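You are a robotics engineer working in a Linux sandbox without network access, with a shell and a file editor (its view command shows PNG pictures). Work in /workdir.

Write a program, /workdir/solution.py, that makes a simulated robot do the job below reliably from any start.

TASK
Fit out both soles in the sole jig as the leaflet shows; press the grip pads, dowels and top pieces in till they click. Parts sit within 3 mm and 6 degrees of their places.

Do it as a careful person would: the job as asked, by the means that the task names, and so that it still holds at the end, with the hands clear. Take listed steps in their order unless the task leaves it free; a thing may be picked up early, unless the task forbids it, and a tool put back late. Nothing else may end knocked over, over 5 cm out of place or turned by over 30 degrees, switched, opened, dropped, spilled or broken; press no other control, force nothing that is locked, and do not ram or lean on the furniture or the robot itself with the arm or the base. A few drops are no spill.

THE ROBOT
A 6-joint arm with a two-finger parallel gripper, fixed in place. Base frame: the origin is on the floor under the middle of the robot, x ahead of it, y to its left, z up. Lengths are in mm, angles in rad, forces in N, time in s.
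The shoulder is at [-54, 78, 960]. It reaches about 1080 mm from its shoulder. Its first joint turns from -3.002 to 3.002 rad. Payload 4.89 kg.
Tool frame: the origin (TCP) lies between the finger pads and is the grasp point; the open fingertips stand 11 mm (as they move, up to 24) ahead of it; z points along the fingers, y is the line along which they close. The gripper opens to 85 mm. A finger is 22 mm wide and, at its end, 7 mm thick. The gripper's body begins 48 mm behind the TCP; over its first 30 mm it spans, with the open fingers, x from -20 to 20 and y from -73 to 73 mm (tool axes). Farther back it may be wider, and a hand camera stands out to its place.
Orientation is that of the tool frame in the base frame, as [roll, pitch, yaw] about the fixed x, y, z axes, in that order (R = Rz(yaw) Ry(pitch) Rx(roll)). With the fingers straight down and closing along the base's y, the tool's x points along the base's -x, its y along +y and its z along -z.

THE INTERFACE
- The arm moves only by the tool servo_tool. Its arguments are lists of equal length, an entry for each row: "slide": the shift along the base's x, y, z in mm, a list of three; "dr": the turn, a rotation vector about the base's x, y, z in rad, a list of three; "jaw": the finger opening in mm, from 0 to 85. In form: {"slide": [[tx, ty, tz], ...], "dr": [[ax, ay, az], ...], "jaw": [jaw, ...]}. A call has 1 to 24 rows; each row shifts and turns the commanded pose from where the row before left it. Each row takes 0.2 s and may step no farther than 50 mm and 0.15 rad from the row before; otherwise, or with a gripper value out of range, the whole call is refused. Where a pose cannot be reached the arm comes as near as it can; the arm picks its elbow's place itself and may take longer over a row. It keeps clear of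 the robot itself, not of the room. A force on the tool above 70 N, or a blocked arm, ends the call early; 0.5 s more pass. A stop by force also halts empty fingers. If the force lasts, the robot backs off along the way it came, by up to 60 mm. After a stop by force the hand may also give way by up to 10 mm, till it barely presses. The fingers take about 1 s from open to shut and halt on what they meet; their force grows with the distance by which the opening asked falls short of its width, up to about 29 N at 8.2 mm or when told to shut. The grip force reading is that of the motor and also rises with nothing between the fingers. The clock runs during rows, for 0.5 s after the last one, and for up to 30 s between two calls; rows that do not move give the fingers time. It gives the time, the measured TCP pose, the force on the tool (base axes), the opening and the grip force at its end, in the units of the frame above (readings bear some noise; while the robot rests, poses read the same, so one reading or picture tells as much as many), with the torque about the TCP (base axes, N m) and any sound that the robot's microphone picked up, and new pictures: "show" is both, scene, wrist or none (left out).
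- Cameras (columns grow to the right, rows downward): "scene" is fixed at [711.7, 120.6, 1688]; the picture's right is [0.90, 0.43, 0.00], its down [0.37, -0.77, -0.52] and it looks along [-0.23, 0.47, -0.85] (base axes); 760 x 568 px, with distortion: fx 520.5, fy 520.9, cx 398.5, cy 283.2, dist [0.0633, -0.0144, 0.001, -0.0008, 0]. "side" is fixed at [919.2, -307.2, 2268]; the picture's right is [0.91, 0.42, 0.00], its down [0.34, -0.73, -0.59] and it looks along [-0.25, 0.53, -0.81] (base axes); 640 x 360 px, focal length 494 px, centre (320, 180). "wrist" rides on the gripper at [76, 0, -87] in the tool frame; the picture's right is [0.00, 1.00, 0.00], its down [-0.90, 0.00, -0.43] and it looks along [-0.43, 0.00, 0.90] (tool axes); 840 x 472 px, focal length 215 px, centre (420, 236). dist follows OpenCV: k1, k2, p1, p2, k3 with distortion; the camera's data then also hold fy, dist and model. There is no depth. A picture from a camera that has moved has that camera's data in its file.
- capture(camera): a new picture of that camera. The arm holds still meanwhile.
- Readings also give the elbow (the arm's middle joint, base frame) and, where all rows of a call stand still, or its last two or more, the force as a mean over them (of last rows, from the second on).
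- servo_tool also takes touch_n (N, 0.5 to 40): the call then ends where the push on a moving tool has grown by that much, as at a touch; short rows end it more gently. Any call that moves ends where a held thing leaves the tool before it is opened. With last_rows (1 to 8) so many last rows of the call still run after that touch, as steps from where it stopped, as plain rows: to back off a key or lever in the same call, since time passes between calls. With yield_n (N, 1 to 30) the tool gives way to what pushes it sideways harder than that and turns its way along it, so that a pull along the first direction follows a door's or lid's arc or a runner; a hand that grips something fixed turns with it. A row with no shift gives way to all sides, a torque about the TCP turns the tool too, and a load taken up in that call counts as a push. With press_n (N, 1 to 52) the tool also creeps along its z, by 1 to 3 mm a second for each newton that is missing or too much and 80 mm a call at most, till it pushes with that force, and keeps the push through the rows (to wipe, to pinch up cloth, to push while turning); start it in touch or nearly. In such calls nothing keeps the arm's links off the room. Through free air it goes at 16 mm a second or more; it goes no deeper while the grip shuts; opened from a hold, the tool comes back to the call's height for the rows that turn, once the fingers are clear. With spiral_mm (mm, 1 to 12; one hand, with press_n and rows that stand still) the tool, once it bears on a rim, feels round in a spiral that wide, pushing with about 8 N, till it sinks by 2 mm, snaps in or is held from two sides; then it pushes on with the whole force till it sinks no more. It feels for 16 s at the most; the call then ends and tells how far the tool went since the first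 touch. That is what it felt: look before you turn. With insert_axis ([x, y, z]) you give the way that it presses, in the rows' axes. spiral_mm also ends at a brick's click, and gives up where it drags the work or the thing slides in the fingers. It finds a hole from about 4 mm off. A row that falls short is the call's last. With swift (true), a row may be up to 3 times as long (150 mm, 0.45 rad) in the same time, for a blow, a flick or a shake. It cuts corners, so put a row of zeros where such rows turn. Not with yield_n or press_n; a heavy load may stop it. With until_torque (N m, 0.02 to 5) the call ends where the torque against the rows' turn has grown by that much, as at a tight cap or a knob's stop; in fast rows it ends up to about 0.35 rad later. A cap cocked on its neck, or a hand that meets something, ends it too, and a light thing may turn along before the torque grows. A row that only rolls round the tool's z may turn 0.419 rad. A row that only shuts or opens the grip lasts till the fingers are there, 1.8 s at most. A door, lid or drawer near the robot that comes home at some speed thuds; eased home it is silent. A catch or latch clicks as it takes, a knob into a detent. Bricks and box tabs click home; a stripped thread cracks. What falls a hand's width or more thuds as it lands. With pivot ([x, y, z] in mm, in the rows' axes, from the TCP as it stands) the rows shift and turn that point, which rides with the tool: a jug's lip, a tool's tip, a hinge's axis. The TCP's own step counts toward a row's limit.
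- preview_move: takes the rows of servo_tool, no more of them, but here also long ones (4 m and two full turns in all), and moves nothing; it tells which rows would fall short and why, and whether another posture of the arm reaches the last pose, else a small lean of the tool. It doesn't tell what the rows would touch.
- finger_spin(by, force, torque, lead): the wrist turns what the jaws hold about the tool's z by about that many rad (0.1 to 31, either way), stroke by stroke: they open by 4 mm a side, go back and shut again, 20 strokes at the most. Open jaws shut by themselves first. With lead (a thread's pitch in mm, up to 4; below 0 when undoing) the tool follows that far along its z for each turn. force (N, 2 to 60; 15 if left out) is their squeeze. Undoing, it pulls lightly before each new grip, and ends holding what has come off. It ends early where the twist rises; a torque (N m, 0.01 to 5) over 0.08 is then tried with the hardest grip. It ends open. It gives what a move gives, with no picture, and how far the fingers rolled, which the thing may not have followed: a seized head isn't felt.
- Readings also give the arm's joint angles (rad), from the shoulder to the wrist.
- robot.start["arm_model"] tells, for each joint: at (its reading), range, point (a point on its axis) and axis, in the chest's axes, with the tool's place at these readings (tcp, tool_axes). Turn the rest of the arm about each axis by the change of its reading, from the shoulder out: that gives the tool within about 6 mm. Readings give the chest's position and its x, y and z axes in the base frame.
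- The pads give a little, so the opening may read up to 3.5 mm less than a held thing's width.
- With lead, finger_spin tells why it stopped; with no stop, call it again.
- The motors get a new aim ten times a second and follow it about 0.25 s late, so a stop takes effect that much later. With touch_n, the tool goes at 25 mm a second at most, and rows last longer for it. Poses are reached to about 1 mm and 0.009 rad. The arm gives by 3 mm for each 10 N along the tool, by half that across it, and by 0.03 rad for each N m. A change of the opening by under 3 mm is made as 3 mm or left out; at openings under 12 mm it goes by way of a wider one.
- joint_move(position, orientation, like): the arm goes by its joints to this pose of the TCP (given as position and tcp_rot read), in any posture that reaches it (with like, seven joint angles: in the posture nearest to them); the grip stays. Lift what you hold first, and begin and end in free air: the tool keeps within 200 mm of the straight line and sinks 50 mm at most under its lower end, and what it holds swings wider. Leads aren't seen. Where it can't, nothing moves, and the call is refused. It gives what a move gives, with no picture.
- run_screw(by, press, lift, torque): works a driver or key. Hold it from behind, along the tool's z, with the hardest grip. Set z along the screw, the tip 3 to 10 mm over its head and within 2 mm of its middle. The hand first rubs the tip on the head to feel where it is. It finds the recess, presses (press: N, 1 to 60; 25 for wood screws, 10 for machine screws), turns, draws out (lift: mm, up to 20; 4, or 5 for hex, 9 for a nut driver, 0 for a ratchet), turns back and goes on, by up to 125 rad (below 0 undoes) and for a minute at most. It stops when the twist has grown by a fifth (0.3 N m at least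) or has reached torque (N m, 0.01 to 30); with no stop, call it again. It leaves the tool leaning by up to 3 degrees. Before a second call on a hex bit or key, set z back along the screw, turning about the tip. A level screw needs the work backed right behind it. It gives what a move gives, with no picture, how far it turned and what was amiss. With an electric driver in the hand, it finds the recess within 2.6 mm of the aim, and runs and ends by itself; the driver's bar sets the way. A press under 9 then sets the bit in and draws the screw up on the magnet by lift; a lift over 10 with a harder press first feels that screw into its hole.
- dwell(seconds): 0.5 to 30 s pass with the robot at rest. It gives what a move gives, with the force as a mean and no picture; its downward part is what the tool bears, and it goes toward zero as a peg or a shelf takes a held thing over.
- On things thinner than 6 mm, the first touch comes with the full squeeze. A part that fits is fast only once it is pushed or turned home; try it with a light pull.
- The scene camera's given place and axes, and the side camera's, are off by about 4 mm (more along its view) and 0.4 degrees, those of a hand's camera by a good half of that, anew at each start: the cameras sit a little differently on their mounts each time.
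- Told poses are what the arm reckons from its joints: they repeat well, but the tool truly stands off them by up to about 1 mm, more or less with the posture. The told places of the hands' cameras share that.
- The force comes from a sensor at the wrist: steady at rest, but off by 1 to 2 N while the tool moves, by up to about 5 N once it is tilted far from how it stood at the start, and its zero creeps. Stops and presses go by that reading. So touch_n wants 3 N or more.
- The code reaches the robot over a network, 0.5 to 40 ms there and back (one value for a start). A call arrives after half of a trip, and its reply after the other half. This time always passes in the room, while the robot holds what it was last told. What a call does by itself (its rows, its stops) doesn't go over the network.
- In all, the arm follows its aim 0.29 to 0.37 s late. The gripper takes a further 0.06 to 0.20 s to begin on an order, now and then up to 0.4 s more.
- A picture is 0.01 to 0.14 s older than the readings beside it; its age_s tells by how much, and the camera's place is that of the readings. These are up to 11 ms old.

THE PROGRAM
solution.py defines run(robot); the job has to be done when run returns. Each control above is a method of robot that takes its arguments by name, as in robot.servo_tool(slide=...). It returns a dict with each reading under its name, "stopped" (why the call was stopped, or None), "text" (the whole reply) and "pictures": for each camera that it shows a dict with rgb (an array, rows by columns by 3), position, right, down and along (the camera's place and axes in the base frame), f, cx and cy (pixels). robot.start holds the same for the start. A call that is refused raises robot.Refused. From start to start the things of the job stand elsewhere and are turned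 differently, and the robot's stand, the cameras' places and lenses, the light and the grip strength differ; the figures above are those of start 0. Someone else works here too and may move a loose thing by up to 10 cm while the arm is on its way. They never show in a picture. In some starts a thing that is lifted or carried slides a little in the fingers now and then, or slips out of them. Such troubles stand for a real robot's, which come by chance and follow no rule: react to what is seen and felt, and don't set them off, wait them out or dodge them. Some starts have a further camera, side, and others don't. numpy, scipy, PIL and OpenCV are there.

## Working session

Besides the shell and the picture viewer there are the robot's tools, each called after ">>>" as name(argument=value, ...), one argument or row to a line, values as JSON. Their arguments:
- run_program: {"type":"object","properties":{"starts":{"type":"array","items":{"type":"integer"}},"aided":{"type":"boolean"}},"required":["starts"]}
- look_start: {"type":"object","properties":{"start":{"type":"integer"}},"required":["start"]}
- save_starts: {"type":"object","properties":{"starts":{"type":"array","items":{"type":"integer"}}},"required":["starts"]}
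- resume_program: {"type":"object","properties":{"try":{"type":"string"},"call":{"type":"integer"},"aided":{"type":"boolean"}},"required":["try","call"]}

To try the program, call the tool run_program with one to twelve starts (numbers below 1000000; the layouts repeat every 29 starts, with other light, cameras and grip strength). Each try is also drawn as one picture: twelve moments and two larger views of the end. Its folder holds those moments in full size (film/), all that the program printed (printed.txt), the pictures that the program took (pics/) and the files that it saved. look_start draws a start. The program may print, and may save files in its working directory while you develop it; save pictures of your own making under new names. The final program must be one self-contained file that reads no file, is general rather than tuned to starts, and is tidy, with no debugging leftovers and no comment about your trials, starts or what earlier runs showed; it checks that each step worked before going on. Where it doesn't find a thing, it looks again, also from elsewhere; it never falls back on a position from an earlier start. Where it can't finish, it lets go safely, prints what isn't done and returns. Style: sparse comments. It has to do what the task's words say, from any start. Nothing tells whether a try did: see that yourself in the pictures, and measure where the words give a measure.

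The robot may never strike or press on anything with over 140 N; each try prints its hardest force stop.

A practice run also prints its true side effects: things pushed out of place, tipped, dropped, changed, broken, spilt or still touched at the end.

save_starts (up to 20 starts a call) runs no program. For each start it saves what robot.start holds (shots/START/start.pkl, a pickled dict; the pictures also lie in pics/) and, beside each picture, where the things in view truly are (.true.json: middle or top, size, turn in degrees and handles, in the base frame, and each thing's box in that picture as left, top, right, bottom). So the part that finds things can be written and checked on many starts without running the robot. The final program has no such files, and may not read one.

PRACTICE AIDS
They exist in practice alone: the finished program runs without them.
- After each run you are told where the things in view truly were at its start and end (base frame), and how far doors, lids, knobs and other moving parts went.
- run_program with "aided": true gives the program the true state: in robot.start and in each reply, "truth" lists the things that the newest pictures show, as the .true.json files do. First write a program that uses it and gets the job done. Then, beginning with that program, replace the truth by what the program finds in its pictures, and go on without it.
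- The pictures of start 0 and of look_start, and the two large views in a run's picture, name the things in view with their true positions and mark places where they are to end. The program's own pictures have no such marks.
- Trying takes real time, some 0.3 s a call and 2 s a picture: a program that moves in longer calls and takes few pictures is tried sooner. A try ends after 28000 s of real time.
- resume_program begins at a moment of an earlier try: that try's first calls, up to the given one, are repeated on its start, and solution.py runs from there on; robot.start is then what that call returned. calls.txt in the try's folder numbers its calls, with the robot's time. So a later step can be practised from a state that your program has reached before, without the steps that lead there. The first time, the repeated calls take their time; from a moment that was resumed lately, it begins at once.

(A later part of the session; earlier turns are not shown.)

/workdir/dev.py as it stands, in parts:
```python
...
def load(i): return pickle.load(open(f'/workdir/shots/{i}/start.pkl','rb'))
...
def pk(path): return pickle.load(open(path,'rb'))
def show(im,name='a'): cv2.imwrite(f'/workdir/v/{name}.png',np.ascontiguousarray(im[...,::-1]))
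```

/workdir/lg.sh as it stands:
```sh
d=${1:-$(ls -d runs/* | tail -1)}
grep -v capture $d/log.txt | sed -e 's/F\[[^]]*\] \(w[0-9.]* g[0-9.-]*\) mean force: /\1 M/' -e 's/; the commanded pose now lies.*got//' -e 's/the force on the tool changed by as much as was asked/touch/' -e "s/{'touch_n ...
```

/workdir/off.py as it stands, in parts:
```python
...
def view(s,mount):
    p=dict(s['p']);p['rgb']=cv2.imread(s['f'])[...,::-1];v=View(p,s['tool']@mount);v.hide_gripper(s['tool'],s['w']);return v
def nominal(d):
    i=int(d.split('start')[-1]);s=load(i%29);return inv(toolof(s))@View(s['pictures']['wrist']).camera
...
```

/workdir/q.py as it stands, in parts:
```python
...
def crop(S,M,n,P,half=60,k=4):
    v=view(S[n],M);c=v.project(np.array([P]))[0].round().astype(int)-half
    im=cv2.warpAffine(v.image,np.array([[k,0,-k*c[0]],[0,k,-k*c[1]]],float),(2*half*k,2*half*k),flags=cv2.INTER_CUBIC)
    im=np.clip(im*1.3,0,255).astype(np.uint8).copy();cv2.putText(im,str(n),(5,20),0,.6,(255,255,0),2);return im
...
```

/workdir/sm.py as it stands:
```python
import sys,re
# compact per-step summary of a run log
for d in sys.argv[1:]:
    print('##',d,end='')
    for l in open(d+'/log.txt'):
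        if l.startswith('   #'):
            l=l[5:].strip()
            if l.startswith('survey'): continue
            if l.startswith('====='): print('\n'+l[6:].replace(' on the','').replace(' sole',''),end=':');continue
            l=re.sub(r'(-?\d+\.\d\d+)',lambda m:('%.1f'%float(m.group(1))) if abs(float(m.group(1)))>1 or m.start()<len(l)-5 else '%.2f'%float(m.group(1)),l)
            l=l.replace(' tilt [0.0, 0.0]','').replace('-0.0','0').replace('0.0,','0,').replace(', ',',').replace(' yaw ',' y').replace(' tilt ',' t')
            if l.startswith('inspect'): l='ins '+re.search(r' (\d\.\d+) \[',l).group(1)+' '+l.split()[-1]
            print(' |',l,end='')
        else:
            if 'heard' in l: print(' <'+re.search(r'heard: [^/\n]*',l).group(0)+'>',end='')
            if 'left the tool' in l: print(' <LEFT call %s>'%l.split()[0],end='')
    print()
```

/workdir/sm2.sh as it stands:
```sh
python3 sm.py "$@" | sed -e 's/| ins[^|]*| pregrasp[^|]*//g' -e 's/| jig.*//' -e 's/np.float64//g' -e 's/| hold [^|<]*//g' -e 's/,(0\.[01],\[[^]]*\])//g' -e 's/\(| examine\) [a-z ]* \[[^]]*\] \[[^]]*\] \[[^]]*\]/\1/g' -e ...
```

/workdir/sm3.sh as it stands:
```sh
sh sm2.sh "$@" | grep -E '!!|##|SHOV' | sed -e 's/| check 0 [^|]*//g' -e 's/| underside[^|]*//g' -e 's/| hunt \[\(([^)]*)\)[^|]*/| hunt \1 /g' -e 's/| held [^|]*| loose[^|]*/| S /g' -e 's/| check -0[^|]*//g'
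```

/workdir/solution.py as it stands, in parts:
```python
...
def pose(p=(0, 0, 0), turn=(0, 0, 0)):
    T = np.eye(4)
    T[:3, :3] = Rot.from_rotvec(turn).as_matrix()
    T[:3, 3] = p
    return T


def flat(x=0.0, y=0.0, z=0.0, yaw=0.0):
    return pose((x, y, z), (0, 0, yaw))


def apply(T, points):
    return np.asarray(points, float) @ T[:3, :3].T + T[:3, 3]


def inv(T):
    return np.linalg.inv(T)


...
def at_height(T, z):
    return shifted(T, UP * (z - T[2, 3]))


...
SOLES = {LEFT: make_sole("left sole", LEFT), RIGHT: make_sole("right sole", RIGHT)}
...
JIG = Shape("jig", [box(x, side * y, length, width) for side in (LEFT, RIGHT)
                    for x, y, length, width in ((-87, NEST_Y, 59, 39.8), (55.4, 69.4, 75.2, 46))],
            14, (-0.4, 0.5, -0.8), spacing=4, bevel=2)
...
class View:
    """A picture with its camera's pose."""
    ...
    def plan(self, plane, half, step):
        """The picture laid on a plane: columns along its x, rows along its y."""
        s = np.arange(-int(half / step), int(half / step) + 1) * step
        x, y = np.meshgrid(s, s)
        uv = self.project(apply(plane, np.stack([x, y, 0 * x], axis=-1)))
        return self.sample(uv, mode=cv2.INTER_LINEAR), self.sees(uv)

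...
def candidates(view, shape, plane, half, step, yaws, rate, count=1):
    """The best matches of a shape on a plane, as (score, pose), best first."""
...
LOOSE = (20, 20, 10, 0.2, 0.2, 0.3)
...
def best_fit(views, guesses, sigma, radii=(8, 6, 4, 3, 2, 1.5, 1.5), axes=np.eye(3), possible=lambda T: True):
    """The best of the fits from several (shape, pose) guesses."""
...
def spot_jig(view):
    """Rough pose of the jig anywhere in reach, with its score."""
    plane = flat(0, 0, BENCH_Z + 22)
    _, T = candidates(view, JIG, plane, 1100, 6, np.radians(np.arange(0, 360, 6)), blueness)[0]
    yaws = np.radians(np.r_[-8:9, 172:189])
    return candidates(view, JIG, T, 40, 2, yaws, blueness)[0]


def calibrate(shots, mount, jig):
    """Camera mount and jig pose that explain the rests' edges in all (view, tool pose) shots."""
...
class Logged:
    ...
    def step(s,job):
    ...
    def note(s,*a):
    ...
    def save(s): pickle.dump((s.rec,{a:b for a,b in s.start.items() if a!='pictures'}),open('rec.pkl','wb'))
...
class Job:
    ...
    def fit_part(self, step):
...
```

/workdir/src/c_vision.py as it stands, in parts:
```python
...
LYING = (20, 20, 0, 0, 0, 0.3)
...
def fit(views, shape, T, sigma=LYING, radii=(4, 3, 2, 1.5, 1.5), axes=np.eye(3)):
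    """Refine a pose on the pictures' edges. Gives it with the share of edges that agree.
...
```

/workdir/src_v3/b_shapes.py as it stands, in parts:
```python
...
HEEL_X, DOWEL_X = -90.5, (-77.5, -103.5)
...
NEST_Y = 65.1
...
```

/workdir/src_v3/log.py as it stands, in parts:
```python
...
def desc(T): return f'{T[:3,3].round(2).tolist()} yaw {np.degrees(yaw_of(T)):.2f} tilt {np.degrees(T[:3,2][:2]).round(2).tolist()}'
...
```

```bash
cd /workdir; cat > un.py <<'EOF'
import os;os.system('sh mk.sh log.py e_job.py')
from q import *
import solution as so
def pic(f):
    p=json.load(open(f[:-4]+'.json'));p['rgb']=cv2.imread(f)[...,::-1].copy();return p
def setup2(d):
    M0=nominal(d);fs=sorted(glob.glob(d+'/pics/*_wrist.png'))[1:]
    calls=[int(l.split()[0]) for l in open(d+'/calls.txt') if 'capture' in l];assert len(calls)==len(fs)
    S={n:dict(n=n,f=f,p=json.load(open(f[:-4]+'.json')),w=85) for n,f in zip(calls,fs)}
    for s in S.values(): s['tool']=View(pic(s['f'])).camera@inv(M0)
    L=list(S.values())[:5];J=spot_jig(View(pic(d+'/pics/000_scene.png')))[1];v=view(L[0],M0)
    J=candidates(v,JIG,J,120,2,np.r_[NEARLY,NEARLY+np.pi],blueness)[0][1]
    rgb,seen=v.plan(J@flat(z=-20),220,4);b=rgb[seen].sum(axis=1);w=np.median(rgb[seen][b>np.percentile(b,60)],axis=0)
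    M,J,q=calibrate([(view(s,M0),s['tool']) for s in L],M0,at_height(J,762.2))
    return S,M,J,w
NEARLY=so.NEARLY
EOF
cat > k4.py <<'EOF'
from un import *
d='runs/035_start57';S,M,J,w=setup2(d)
print([(n,apply(inv(J),s['tool'][:3,3]).round().tolist()) for n,s in list(S.items())[5:22]])
ns=list(S)[11:14];V=[view(S[n],M) for n in ns]
T,q=best_fit(V,[(SOLES[1],pose((294,767,768),(0,0,.7))@pose(turn=(a,0,0))) for a in (0,.2,-.2,.4,-.4)],LOOSE);print(desc(inv(J)@T),q)
show(np.hstack([crop(S,M,n,T[:3,3],170,2)[:,120:560] for n in ns]))
EOF
python3 k4.py
```

```text
[(15, [-47.0, 300.0, 198.0]), (17, [-54.0, 344.0, 88.0]), (19, [-54.0, 222.0, 88.0]), (21, [-107.0, 221.0, 41.0]), (29, [22.0, 66.0, 89.0]), (31, [-42.0, 66.0, 198.0]), (33, [7.0, 130.0, 162.0]), (35, [-28.0, 175.0, 163.0]), (37, [-28.0, 85.0, 163.0]), (59, [22.0, 66.0, 89.0]), (61, [-74.0, 130.0, 198.0]), (63, [7.0, 128.0, 163.0]), (65, [-28.0, 173.0, 163.0]), (67, [-28.0, 83.0, 163.0]), (90, [22.0, 68.0, 88.0]), (92, [-43.0, 133.0, 198.0]), (94, [8.0, 128.0, 163.0])]
[-31.6, 130.64, 5.65] yaw -4.97 tilt [-0.19, 29.25] 0.9777777777777777
```

View /workdir/v/a.png

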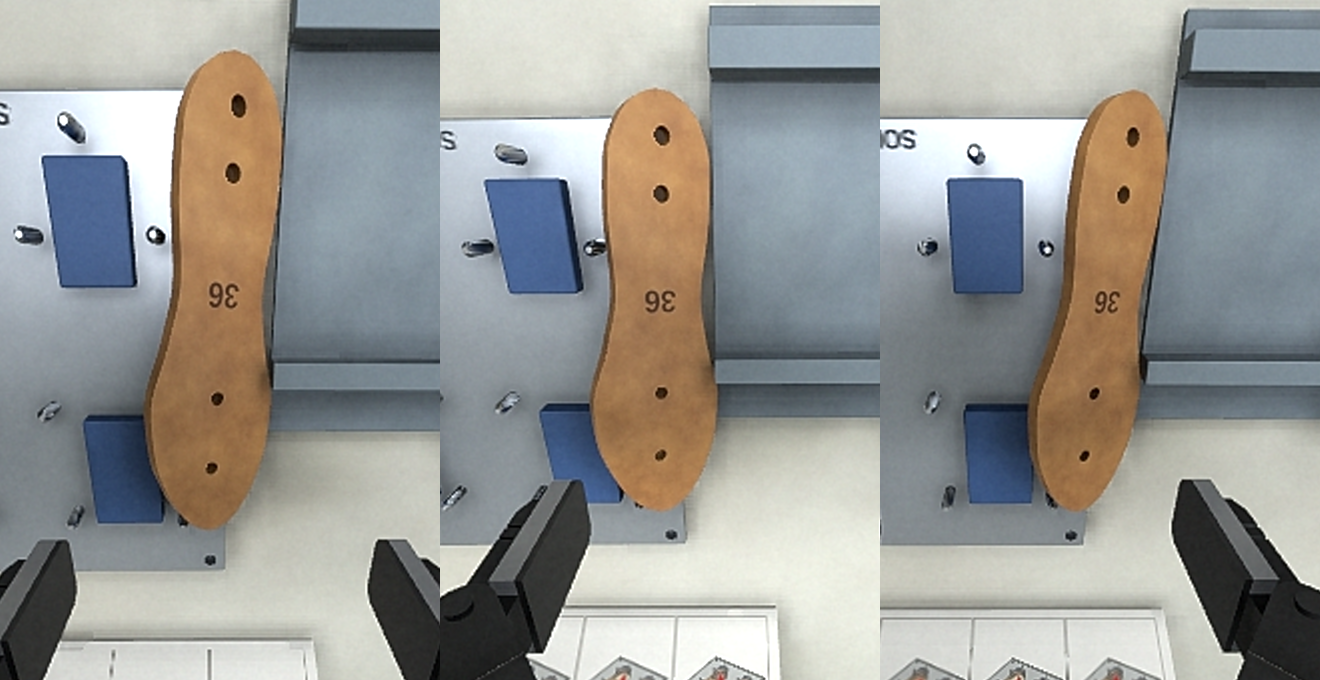

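```bash
cd /workdir; cat > k5.py <<'EOF'
from un import *
d='runs/035_start62';S,M,J,w=setup2(d)
L=[(n,apply(inv(J),s['tool'][:3,3]).round()) for n,s in S.items()]
sg=[(n,p) for n,p in L if n>190 and abs(p[0]+88)<14 and abs(abs(p[1])-65)<8 and p[2]<75]
print([(n,p.tolist()) for n,p in sg])
ims=[crop(S,M,n,apply(S[n]['tool'],(0,0,22)),55,3) for n,_ in sg[:12]]
ims+=[0*ims[0]]*(12-len(ims))
show(np.vstack([np.hstack(ims[i:i+4]) for i in (0,4,8)]))
EOF
python3 k5.py
```

```text
[(198, [-89.0, 64.0, 59.0]), (219, [-89.0, 64.0, 63.0]), (226, [-89.0, 64.0, 63.0]), (233, [-89.0, 64.0, 63.0]), (254, [-81.0, 64.0, 62.0]), (259, [-82.0, 64.0, 63.0]), (267, [-84.0, 64.0, 62.0]), (308, [-86.0, 64.0, 60.0]), (313, [-86.0, 63.0, 60.0]), (320, [-89.0, 64.0, 60.0]), (340, [-86.0, 64.0, 60.0]), (346, [-86.0, 64.0, 60.0]), (353, [-90.0, 64.0, 58.0]), (373, [-96.0, 64.0, 63.0]), (380, [-96.0, 64.0, 63.0]), (388, [-96.0, 64.0, 63.0]), (409, [-91.0, 65.0, 58.0]), (426, [-85.0, -67.0, 60.0]), (445, [-86.0, 63.0, 61.0]), (461, [-84.0, -66.0, 61.0]), (466, [-85.0, -66.0, 61.0]), (474, [-86.0, -66.0, 61.0]), (494, [-81.0, -66.0, 63.0]), (501, [-81.0, -66.0, 63.0]), (511, [-83.0, -66.0, 62.0]), (531, [-91.0, -66.0, 63.0]), (539, [-90.0, -66.0, 64.0]), (556, [-86.0, 64.0, 60.0]), (578, [-86.0, -67.0, 61.0]), (597, [-88.0, 64.0, 61.0]), (615, [-87.0, -66.0, 67.0])]
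```

View /workdir/v/a.png

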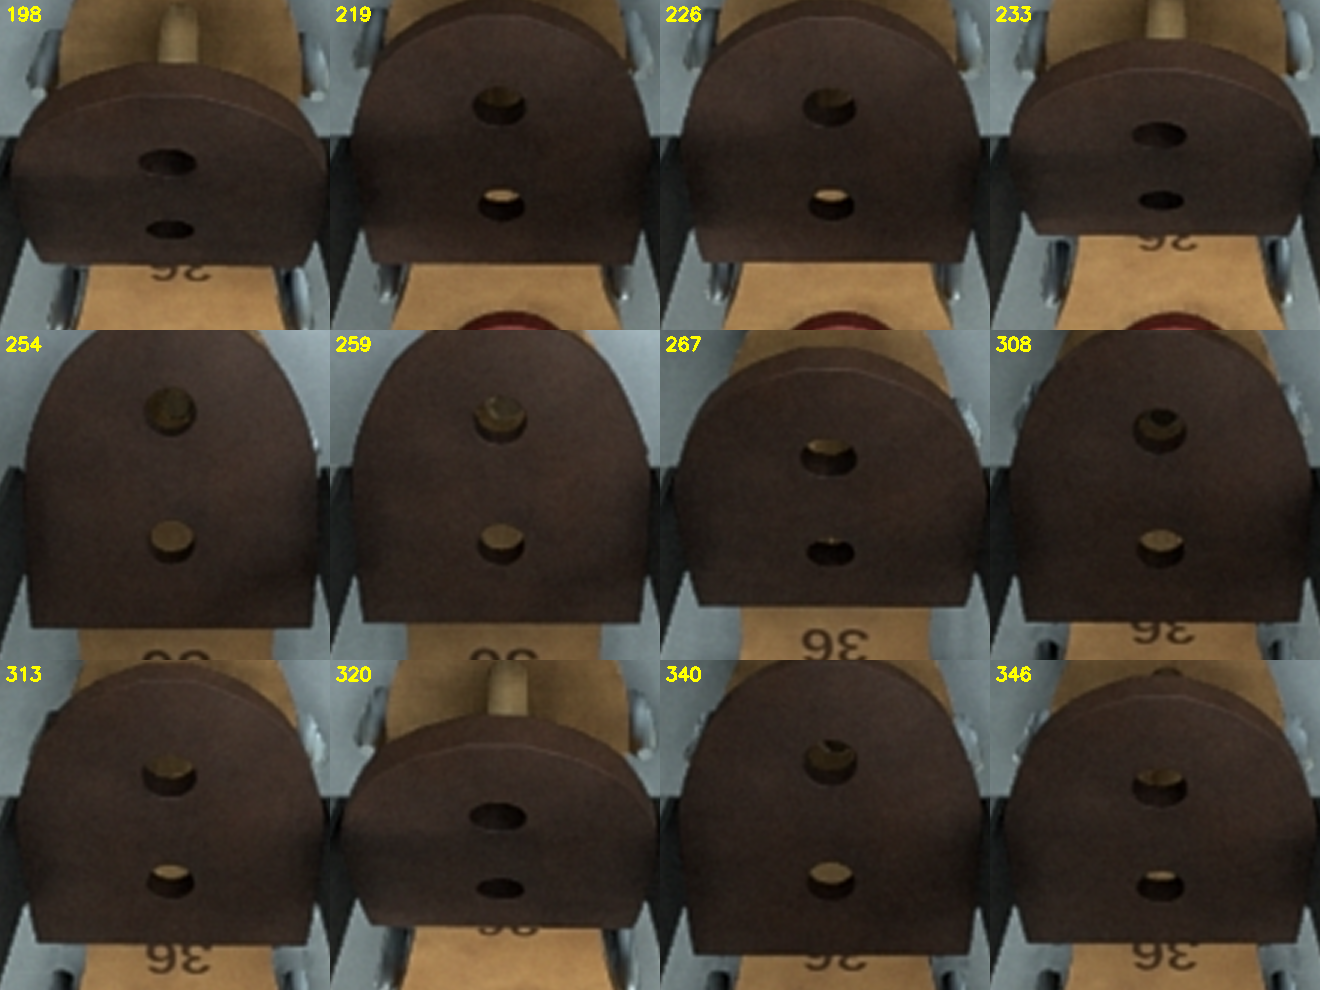

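```bash
cd /workdir; cat > k6.py <<'EOF'
from un import *
d='runs/035_start62';S,M,J,w=setup2(d)
L=[(n,apply(inv(J),s['tool'][:3,3]).round()) for n,s in S.items()]
nest={s:at_height(J@flat(0,s*NEST_Y),J[2,3]+10) for s in (1,-1)}
ims=[]
for n,p in L:
    if 30<n<250 and abs(p[1]-65)<12 and p[2]>80 and p[0]<30:
        v=view(S[n],M);T,q=fit([v],SOLES[1],nest[1],LYING,(5,4,3,2,1.5));print(n,p,desc(inv(nest[1])@T),round(q,2))
        if n>100: ims.append(crop(S,M,n,apply(nest[1],(HEEL_X,0,10)),33,5))
print([(n,p.tolist()) for n,p in L if 165<n<220])
for n,p in L:
    if 165<n<198 and abs(p[1]-65)<8 and p[2]<75: ims.append(crop(S,M,n,apply(S[n]['tool'],(0,0,22)),55,3))
ims=ims[:8];ims+=[0*ims[0]]*(8-len(ims))
show(np.vstack([np.hstack(ims[i:i+4]) for i in (0,4)]))
EOF
python3 k6.py; sed -n 172,200p runs/035_start62/calls.txt | tr '\n' ';'
```

```text
32 [20. 62. 88.] [0.53, 0.33, 0.0] yaw -0.10 tilt [0.0, 0.0] 1.0
112 [-2. 62. 88.] [-0.71, 0.15, 0.0] yaw 0.08 tilt [0.0, 0.0] 0.69
131 [-29.  62.  89.] [-0.7, 0.04, 0.0] yaw 0.10 tilt [0.0, 0.0] 0.58
204 [-16.  62.  88.] [0.17, 0.02, 0.0] yaw -0.37 tilt [0.0, 0.0] 0.74
239 [-16.  61.  88.] [-1.28, -0.05, 0.0] yaw -0.34 tilt [0.0, 0.0] 0.7
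[(171, [-29.0, -68.0, 88.0]), (173, [81.0, -221.0, 88.0]), (175, [12.0, -218.0, 57.0]), (183, [-85.0, 65.0, 61.0]), (189, [-86.0, 63.0, 61.0]), (198, [-89.0, 64.0, 59.0]), (204, [-16.0, 62.0, 88.0]), (206, [-199.0, -4.0, 199.0]), (208, [-131.0, -3.0, 103.0]), (210, [-167.0, 42.0, 103.0]), (212, [-166.0, -48.0, 103.0]), (219, [-89.0, 64.0, 63.0])]
172 243.4 s servo_tool;173 243.4 s capture;174 245.2 s servo_tool;175 245.2 s capture;176 246.3 s servo_tool;177 247.4 s servo_tool;178 248.4 s servo_tool;179 250.7 s servo_tool;180 251.6 s servo_tool;181 253.7 s servo_tool;182 256.4 s servo_tool;183 256.4 s capture;184 257.7 s servo_tool;185 258.8 s servo_tool;186 260.9 s servo_tool;187 261.7 s servo_tool;188 263.2 s servo_tool;189 263.2 s capture;190 264.5 s servo_tool;191 265.6 s servo_tool;192 266.7 s servo_tool;193 268.7 s servo_tool;194 269.6 s servo_tool;195 272.1 s servo_tool;196 272.9 s servo_tool;197 274.4 s servo_tool;198 274.4 s capture;199 276.8 s servo_tool;200 281.4 s servo_tool;
```

View /workdir/v/a.png

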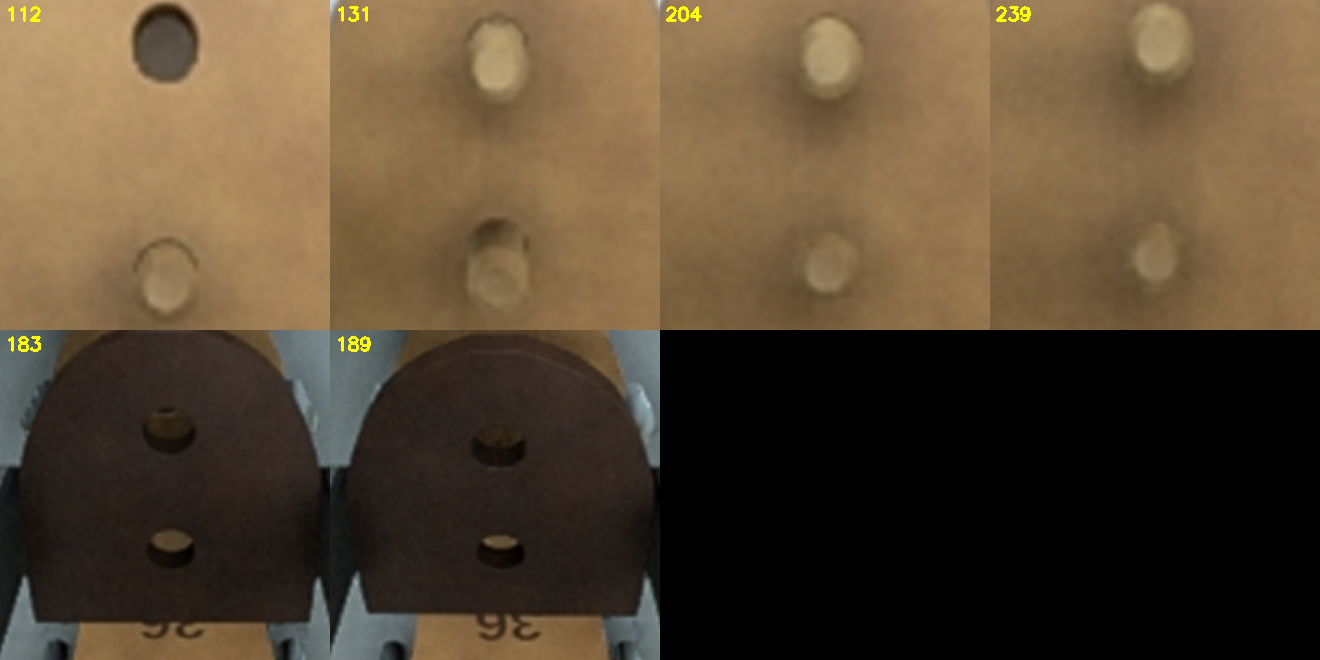

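```bash
cd /workdir; cat > res.py <<'EOF'
"""python3 res.py runs/DIR ndone nsteps [code]: dev build that carries on from a resumed moment"""
import sys
from un import *
d,nd,ns=sys.argv[1],int(sys.argv[2]),int(sys.argv[3]);extra=sys.argv[4] if len(sys.argv)>4 else ''
S,M,J,w=(setup if os.path.exists(d+'/log.txt') else setup2)(d)
am=load(int(d.split('start')[-1])%29)['arm_model'];am={k:np.array(v).tolist() for k,v in am.items()}
open('solution.py','a').write(f'''
def run(robot):
    st=dict(robot.start);st.setdefault('arm_model',{am!r})
    st['pictures']=robot.capture(camera='wrist')['pictures']
    class P:
        start=st;Refused=robot.Refused
        def __getattr__(s,n): return getattr(robot,n)
    r=Logged(P());job=Job(r);job.mount=np.array({M.tolist()});job.jig=np.array({J.tolist()});job.white=np.array({w.tolist()});job.level=job.jig[2,3]+10
    r.note('jig',desc(job.jig),1,'level',job.level,job.white)
    job.done,job.todo=job.todo[:{nd}],job.todo[{nd}:];job.soles={{s.side:job.nest(s.side) for s in job.done[:2]}}
    r.job=job
    try:
        {extra or 'pass'}
        for _ in range({ns}):
            r.note('=====',job.todo[0].name);r.step(job);job.fit_part(job.todo[0]);job.done.append(job.todo.pop(0))
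    except GiveUp as e: print('gave up',e)
    finally: r.save()
''')
EOF
python3 res.py runs/035_start62 8 1 "job.soles[1]=job.nest(1)@flat(-.7,.04,0,.002)"; python3 -c "import solution"
```

```text
(no output)
```

>>> resume_program(
  try="035_start62",
  call=170,
  aided=true,
)

```text
start 62: the program ran to its end; ended at 290 s after 35 calls; force stops 0; side effects: none; picture: runs/037_start62/film.png
truly, at the start (base frame, mm): left sole middle [204.0, 802.0, 767.0], turned 42.0 degrees; dark heel lift middle [541.0, 319.0, 763.0], turned 47.0 degrees; pale heel lift middle [418.0, 323.0, 763.0], turned 47.0 degrees; tan heel lift middle [597.0, 379.0, 763.0], turned 47.0 degrees; right sole middle [125.0, 889.0, 767.0], turned 42.0 degrees; dark heel lift middle [530.0, 442.0, 763.0], turned 47.0 degrees; pale heel lift middle [608.0, 256.0, 763.0], turned 47.0 degrees; tan heel lift middle [484.0, 259.0, 763.0], turned 47.0 degrees; heel dowel middle [637.0, 315.0, 763.0], turned -43.0 degrees; heel dowel middle [663.0, 342.0, 763.0], turned -43.0 degrees; rubber top piece middle [551.0, 196.0, 764.0], turned 47.0 degrees; grip pad middle [611.0, 481.0, 760.0], turned -43.0 degrees; heel dowel middle [665.0, 288.0, 763.0], turned -43.0 degrees; heel dowel middle [691.0, 316.0, 763.0], turned -43.0 degrees; rubber top piece middle [474.0, 382.0, 764.0], turned 47.0 degrees; grip pad middle [698.0, 398.0, 760.0], turned -43.0 degrees
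truly, at the end (base frame, mm): left sole middle [325.0, 638.0, 767.0], turned 45.0 degrees; dark heel lift middle [541.0, 319.0, 763.0], turned 47.0 degrees; pale heel lift middle [418.0, 323.0, 763.0], turned 47.0 degrees; tan heel lift middle [597.0, 379.0, 763.0], turned 47.0 degrees; right sole middle [419.0, 545.0, 767.0], turned 45.0 degrees; dark heel lift middle [260.0, 574.0, 775.0], turned 45.0 degrees; pale heel lift middle [608.0, 256.0, 763.0], turned 47.0 degrees; tan heel lift middle [484.0, 259.0, 763.0], turned 47.0 degrees; heel dowel middle [251.0, 565.0, 779.0], turned -39.0 degrees; heel dowel middle [345.0, 472.0, 779.0], turned -42.0 degrees; rubber top piece middle [551.0, 196.0, 764.0], turned 47.0 degrees; grip pad middle [364.0, 678.0, 772.0], turned 45.0 degrees; heel dowel middle [270.0, 583.0, 779.0], turned -40.0 degrees; heel dowel middle [364.0, 491.0, 779.0], turned -41.0 degrees; rubber top piece middle [474.0, 382.0, 764.0], turned 47.0 degrees; grip pad middle [458.0, 584.0, 772.0], turned 46.0 degrees
```

```bash
cd /workdir; sh lg.sh runs/037_start62 | tail -32 | cut -c1-200; python3 - <<'EOF'
from dev import pk
rec=pk('runs/037_start62/rec.pkl')[0]
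for n,(name,k,r) in enumerate(rec,1):
    if name=='capture' and r.get('truth'):
        o=[f"{t['name'][5:10]} {t['centre']} t{t.get('tilt')}" for t in r['truth'] if 'dowel' in t['name'] and t['centre'][0]<300]
        if o: print(n,*o)
    if name=='servo_tool' and n>14: print(n,r['ft_force'],r['ft_torque'])
EOF
```

```text
13 t259.4 2r [-0.5, -0.0, -0.1] j0.0  -> [266.6, 577.0, 817.9] F[0.5, 0.0, 0.1] w56.7 g28.8 
14 t260.5 2r [-0.5, 0.0, -0.1] j0.0  -> [265.7, 577.0, 817.7] F[0.5, 0.0, 0.0] w56.7 g29.4 
   # err [-0.26, 0.22, 24.91] yaw 0.34 tilt [0.11, 0.29]
15 t262.2 21r [0.0, 0.0, -30.0] j0.0 T5} -> [266.0, 577.4, 814.5] F[0.2, 0.4, 1.0] w56.7 g29.1 stopped in row 6: touch
16 t263.1 1r [0.0, 0.0, 0.0] j0.0  -> [265.9, 577.4, 814.5] w56.7 g29.9 M[0.29, 0.19, 0.94]
   # err [0.16, 0.37, 21.71] yaw 0.34 tilt [0.11, 0.29]
17 t264.5 4r [0.2, -0.5, 8.3] j0.0  -> [266.0, 576.5, 822.3] w56.7 g29.1 M[0.06, 0.04, -0.47]
   # held [0.01, 0.01, 0.0] yaw -0.03 tilt [-0.0, -0.0] 0.9
   # loose [0.14, 0.01, -0.32] yaw -0.05 tilt [-0.58, 0.15] 0.93
19 t266.0 2r [0.1, 0.4, -4.5] j0.0  -> [266.0, 576.5, 818.1] F[0.1, 0.0, 0.2] w56.7 g28.8 
   # err [-0.35, -0.2, 25.29] yaw -0.20 tilt [-0.06, -0.0]
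20 t267.8 21r [0.0, 0.0, -30.0] j0.0 T5} -> [265.8, 576.6, 814.2] F[0.9, 0.7, 0.6] w56.7 g29.3 stopped in row 6: touch
21 t268.6 1r [0.0, 0.0, 0.0] j0.0  -> [265.8, 576.6, 814.2] w56.7 g29.2 M[0.34, 0.47, 0.49]
   # err [-0.42, 0.01, 21.39] yaw -0.20 tilt [-0.06, -0.0]
22 t270.2 17r [0.0, 0.0, -25.4] j0.0 T10} -> [266.1, 576.9, 814.1] F[0.3, 0.1, 0.7] w56.7 g28.8 stopped in row 5: touch
23 t271.1 1r [0.0, 0.0, 0.0] j0.0  -> [266.1, 576.9, 814.1] w56.7 g28.8 M[0.19, 0.18, 0.65]
   # err [0.04, 0.01, 21.28] yaw -0.20 tilt [-0.17, 0.0]
24 t272.5 4r [-0.0, 0.0, 8.7] j0.0  -> [266.1, 576.8, 822.5] w56.7 g29.4 M[0.34, 0.1, -0.2]
   # held [0.01, 0.0, 0.0] yaw 0.06 tilt [0.0, 0.0] 0.94
   # loose [0.19, 0.01, -0.26] yaw 0.02 tilt [-0.0, 0.32] 0.93
26 t273.8 2r [-0.0, 0.1, -4.7] j0.0  -> [265.9, 576.7, 818.4] F[0.1, -0.1, -0.6] w56.7 g28.9 
   # err [-0.28, -0.05, 25.59] yaw 0.37 tilt [-0.06, -0.0]
27 t275.5 21r [0.0, 0.0, -30.0] j0.0 T5} -> [266.2, 577.0, 814.3] F[-0.4, 0.5, 0.5] w56.7 g29.1 stopped in row 6: touch
28 t276.4 1r [0.0, 0.0, 0.0] j0.0  -> [266.1, 576.9, 814.3] w56.7 g28.8 M[-0.16, 0.11, 0.58]
   # err [0.01, -0.05, 21.49] yaw 0.37 tilt [-0.06, -0.0]
29 t285.0 24r [0.0, 0.0, 0.0] j0.0 {'press_n': 12, 'spiral_mm': 5, 'insert_axis': [0, 0, -1]} -> [264.6, 578.6, 792.7] w56.7 g29.3 M[0.41, -0.37, 7.26] / the tool went since the first touch: [-1.7, 1.
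30 t285.9 1r [0.0, 0.0, 0.0] j0.0  -> [264.6, 578.6, 792.7] w56.7 g29.2 M[0.42, -0.18, 0.97]
   # err [0.28, 2.23, -0.16] yaw 0.37 tilt [-0.57, -0.06]
31 t287.4 2r [0.0, 0.0, 0.0] j70.7  -> [264.6, 578.5, 792.7] w70.7 g0.0 M[0.01, -0.18, 0.43]
32 t288.2 1r [-0.2, -0.2, 25.0] j70.7  -> [264.3, 578.3, 817.3] F[-0.3, 0.0, -0.7] w70.7 g0.0 
33 t289.9 5r [52.5, 45.4, 32.9] j70.7  -> [316.9, 623.9, 850.1] w70.7 g0.1 M[0.2, 0.52, -0.01]
   # check 0.85 [0.17, 2.12, -0.18] yaw 0.50 tilt [0.0, 0.0] 0.82
2 dowel [253.0, 565.0, 779.0] t4 dowel [271.0, 583.0, 779.0] t3
4 dowel [253.0, 565.0, 779.0] t4 dowel [271.0, 583.0, 779.0] t3
6 dowel [253.0, 565.0, 779.0] t4 dowel [271.0, 583.0, 779.0] t3
11 dowel [253.0, 565.0, 779.0] t4 dowel [271.0, 583.0, 779.0] t3
15 [0.2, 0.4, 1.0] [0.0, -0.02, 0.01]
16 [0.5, 0.2, 0.8] [0.0, 0.03, 0.0]
17 [0.0, 0.2, -0.7] [-0.05, -0.02, -0.01]
18 dowel [253.0, 565.0, 779.0] t4 dowel [272.0, 583.0, 779.0] t3
19 [0.1, 0.0, 0.2] [-0.01, 0.0, 0.0]
20 [0.9, 0.7, 0.6] [-0.06, 0.06, 0.01]
21 [0.1, 0.4, 0.4] [-0.08, -0.01, 0.01]
22 [0.3, 0.1, 0.7] [-0.03, 0.01, -0.01]
23 [-0.2, -0.2, 0.7] [0.01, -0.06, 0.01]
24 [0.4, 0.3, -0.4] [-0.05, 0.04, -0.01]
25 dowel [254.0, 565.0, 779.0] t5 dowel [272.0, 583.0, 779.0] t4
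26 [0.1, -0.1, -0.6] [0.01, 0.0, 0.01]
27 [-0.4, 0.5, 0.5] [-0.05, -0.09, 0.0]
28 [-0.4, 0.3, 0.7] [-0.03, -0.09, -0.01]
29 [0.4, -0.3, 1.5] [0.03, -0.1, 0.01]
30 [0.4, 0.0, 0.6] [-0.01, -0.02, 0.0]
31 [0.3, -0.2, 0.4] [0.0, 0.05, 0.01]
32 [-0.3, 0.0, -0.7] [0.0, -0.06, -0.02]
33 [-0.4, 0.3, 0.2] [-0.07, -0.09, 0.0]
34 dowel [251.0, 565.0, 779.0] t3 dowel [270.0, 583.0, 779.0] t3
```

```bash
cd /workdir; grep -h "plugged.*TRUE" runs/03[1-6]_*/log.txt | awk '$3>0.8{print $NF}' | sort -n | uniq -c; sh sm2.sh runs/03[2346]_* | grep -E "^dowel" | grep -E "\] t[3-9] *$|\] t[3-9] *\|" | sed -e 's/| loose[^|]*//' | cut -c1-260 | head -14; python3 - <<'EOF'
from dev import pk
rec=pk('runs/037_start62/rec.pkl')[0]
print([t for t in rec[1][2]['truth'] if 'dowel' in t['name']][0])
EOF
sh lg.sh runs/036_start62 | awk '/=====/{p=0} /===== dowel on the left/{p=1} p' | sed -n 10,24p | cut -c1-200
```

```text
      1 0
      3 1
     19 2
     60 3
     11 4
      4 62
     11 68
dowel left: | held [0.4,0.4,0] y0 1 | err [-0.1,0.2,9.9] | err [0.1,0.1,5.3] <heard: snap> | err [2,0.5,-2.1] | plugged 1.1 TRUE [-105,63,15] t3
dowel right: | held [0.3,0.1,0] y0 1 | err [0.1,-0.2,10] | err [-0.2,0.8,5.6] <heard: snap> | err [1.6,0.7,-2.6] | plugged 1.3 TRUE [-78,-65,15] t3
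dowel right: | held [0.3,0.3,0] y0 1 | err [0,0.2,10.6] | err [0.1,0.1,5.6] <heard: snap> | err [2,0.3,-2.4] | plugged 1.1 TRUE [-105,-65,15] t3
dowel left: | held [0.4,-0.3,0] y0 1 | err [0.3,0.1,9.9] | err [0.3,0,5.5] <heard: snap> | err [1.4,-0.1,-4.4] | plugged 1.3 TRUE [-104,65,16] t3
dowel right: | held [0,0,0] y0 1 | err [0.6,0.1,9.6] | err [0.5,0.1,5.4] <heard: snap> | err [1.9,-0.1,-3.9] | plugged 1 TRUE [-78,-63,16] t4
dowel right: | held [0.6,0.2,0] y0 1 | err [0.2,-0.4,10.3] | err [0.2,-0.6,5.5] <heard: snap> | err [1.9,-0.1,-4.8] | plugged 1.3 TRUE [-104,-64,16] t3
dowel left: | held [0.1,-0.7,0] y0 1 | err [0.5,0.1,9.7] | err [0.4,0,5.4] <heard: snap> | err [2.1,-0.3,-4] | plugged 1.3 TRUE [-78,64,17] t3
dowel left: | held [-0.3,-0.3,0] y0 1 | err [-0.2,0.2,9.9] | err [0,0.3,6.2] <heard: snap> | err [1.6,0.2,-3.9] | plugged 1.1 TRUE [-104,65,17] t3
dowel right: | held [0,-0.5,0] y0 1 | err [-0.2,0.2,9.6] | err [0,-0.1,5.6] <heard: snap> | err [1.8,0.1,-4.1] | plugged 1.1 TRUE [-78,-66,17] t3
dowel right: | held [-0.4,-0.6,0] y0 0.9 | err [-0.1,0.1,9.7] | err [0.1,0.1,5.8] <heard: snap> | err [2.4,0.1,-5] | plugged 1.3 TRUE [-103,-64,17] t4
dowel left: | held [0.2,-0.1,0] y0 1 | err [-0.1,-0.4,10.4] | err [0.1,-0.1,5.6] <heard: snap> | err [1.9,0.2,-3.7] | plugged 1.3 TRUE [-77,64,17] t3
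dowel left: | held [0.4,0.1,0] y0 1 | err [0.2,0.3,9.4] | err [0.1,-0.2,5.4] <heard: snap> | err [2.3,-0.1,-5.1] | plugged 1.1 TRUE [-103,64,17] t3
dowel right: | held [-0.1,-0.2,0] y0 1 | err [0.2,-0.3,10.5] | err [0.5,-0.4,5.5] <heard: snap> | err [1.8,-0.2,-4.7] | plugged 1.2 TRUE [-77,-65,17] t3
dowel right: | held [0.1,-0.1,0] y0 1 | err [-0.2,-0.5,10.1] | err [0.2,0.9,5.5] <heard: snap> | err [1.6,0.3,-4.8] | plugged 1.1 TRUE [-103,-65,17] t4
{'name': 'heel dowel', 'centre': [253.0, 565.0, 779.0], 'size': [8.0, 8.0, 29.0], 'yaw': -41.0, 'tilt': 4, 'foot_top_z': [764.0, 794.0]}
94 t140.3 12r [-319.1, 223.6, 38.0] j0.0  -> [316.8, 537.3, 828.5] w8.1 g29.9 M[-0.23, 0.06, -0.51]
   # held [0.47, -0.16, -0.0] yaw 0.00 tilt [-0.0, 0.0] 1.0
   # loose [0.41, -0.15, -0.0] yaw -0.00 tilt [-0.25, 0.0] 1.0
96 t141.8 4r [-45.4, 47.0, -10.7] j0.0  -> [271.6, 584.5, 818.3] F[0.3, 0.3, 0.5] w8.1 g30.0 
   # err [0.28, -0.05, 10.5] yaw -0.19 tilt [-0.0, -0.07]
97 t143.8 11r [0.0, 0.0, -15.0] j0.0 T5} -> [271.5, 584.5, 813.1] F[0.1, 0.2, 0.0] w8.1 g30.0 stopped in row 7: touch
98 t144.7 1r [0.0, 0.0, 0.0] j0.0  -> [271.5, 584.5, 813.4] w8.1 g30.5 M[0.3, 0.15, 0.0]
   # err [0.21, 0.02, 5.6] yaw -0.19 tilt [-0.0, -0.07]
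99 t147.9 13r [0.0, 0.0, -18.0] j0.0 T26} -> [273.0, 586.0, 802.6] F[0.8, -1.0, 17.9] w8.1 g29.6 heard: snap
100 t148.8 1r [0.0, 0.0, 0.0] j0.0  -> [273.0, 586.0, 802.6] w8.1 g29.5 M[0.75, -0.93, 17.79]
   # err [2.42, 0.03, -5.2] yaw -0.19 tilt [-0.4, -0.07]
101 t149.6 1r [0.0, 0.0, 8.2] j0.0  -> [272.1, 584.8, 802.6] F[1.2, 0.1, 1.6] w8.1 g29.3 
102 t151.1 2r [0.0, 0.0, 0.0] j22.1  -> [272.1, 584.8, 802.6] w22.4 g0.0 M[0.76, 0.12, 0.36]
103 t152.0 1r [0.0, -0.0, 25.0] j22.1  -> [272.0, 584.9, 828.2] F[0.7, 0.3, -0.5] w22.9 g0.0 
104 t153.6 5r [54.7, 51.1, 22.4] j22.1  -> [326.7, 635.5, 850.3] w22.4 g0.2 M[0.38, 0.49, -0.24]Traceback (most recent call last):
  File "/workdir/sm.py", line 12, in <module>
    if l.startswith('inspect'): l='ins '+re.search(r' (\d\.\d+) \[',l).group(1)+' '+l.split()[-1]
                                         ^^^^^^^^^^^^^^^^^^^^^^^^^^^^^^^^^^^
AttributeError: 'NoneType' object has no attribute 'group'
```

```bash
cd /workdir; cat > k7.py <<'EOF'
import glob,numpy as np,sys
from dev import pk
np.set_printoptions(precision=2,suppress=True,linewidth=200)
R=[]
for d in sys.argv[1:]:
    rec,st=pk(d+'/rec.pkl')[:2];hub=np.array(st['arm_model']['point'][0])+st['chest position']
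    for i,(name,k,r) in enumerate(rec):
        if name=='servo_tool' and k.get('touch_n')==26 and r['gripper_width']<12 and abs(r['tcp_rot'][1])<.1:
            a=np.array(rec[i-1][2]['position']);b=np.array(rec[i+1][2]['position']);c=np.array(rec[i+2][2]['position'])
            u=(a-hub)[:2];rr=np.linalg.norm(u);u/=rr;t=np.array([-u[1],u[0]])
            F=np.array(rec[i+1][2]['ft_force'])-rec[i-1][2]['ft_force']
            R.append((rr,(b-a)[:2]@u,(b-a)[:2]@t,(b-a)[2],F[2],F[:2]@u,F[:2]@t,(c-a)[:2]@u,(c-b)[2],bool(r['stopped']),'snap' in str(r.get('heard')),rec[i-1][2]['grasp_force']))
R=np.array(R);print(len(R));print('r drad dtan dz Fz Frad Ftan after dz_after stopped snap grip')
for lo in range(500,900,50):
    m=(R[:,0]>=lo)&(R[:,0]<lo+50)
    if m.any(): print(lo,m.sum(),R[m].mean(0),'sd',R[m].std(0)[1:5])
print(R[np.argsort(R[:,4])[[0,1,2,-3,-2,-1]]])
EOF
python3 k7.py runs/03[12346]_*
```

```text
93
r drad dtan dz Fz Frad Ftan after dz_after stopped snap grip
550 12 [584.73   1.38  -0.57 -10.05  17.49  -0.65  -0.06   0.77   0.4    0.     1.    33.04] sd [0.22 0.28 0.63 1.44]
600 33 [629.86   1.54  -0.55  -9.67  18.15  -0.66   0.14   0.81   0.26   0.     1.    35.28] sd [0.29 0.33 1.06 2.2 ]
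650 34 [674.88   1.3   -0.54  -8.89  18.81  -1.11   0.04   0.58   0.24   0.     1.    36.27] sd [0.31 0.23 1.16 2.13]
700 13 [720.81   1.18  -0.52  -8.32  19.39  -1.51  -0.18   0.73   0.17   0.     1.    37.15] sd [0.39 0.3  1.16 1.88]
750 1 [760.57   1.19  -0.66  -7.1   21.3   -3.21  -1.15   1.1    0.     0.     1.    43.  ] sd [0. 0. 0. 0.]
[[639.92   1.71  -0.21 -10.9   16.     0.62   0.33   0.81   0.2    0.     1.    35.1 ]
 [638.93   1.77  -0.75 -10.6   16.    -0.66  -0.25   0.69   0.3    0.     1.    34.9 ]
 [565.26   1.11  -0.46 -10.8   16.1    0.43  -1.79   1.02   0.2    0.     1.    31.5 ]
 [613.68   1.31  -0.55  -7.5   23.    -1.15  -0.38   0.77   0.5    0.     1.    40.  ]
 [638.1    1.44  -0.35  -7.9   23.2   -0.2    0.57   0.01   0.4    0.     1.    38.5 ]
 [639.11   1.44  -0.35  -7.6   23.2   -1.57   0.17   0.49   0.4    0.     1.    39.7 ]]
```

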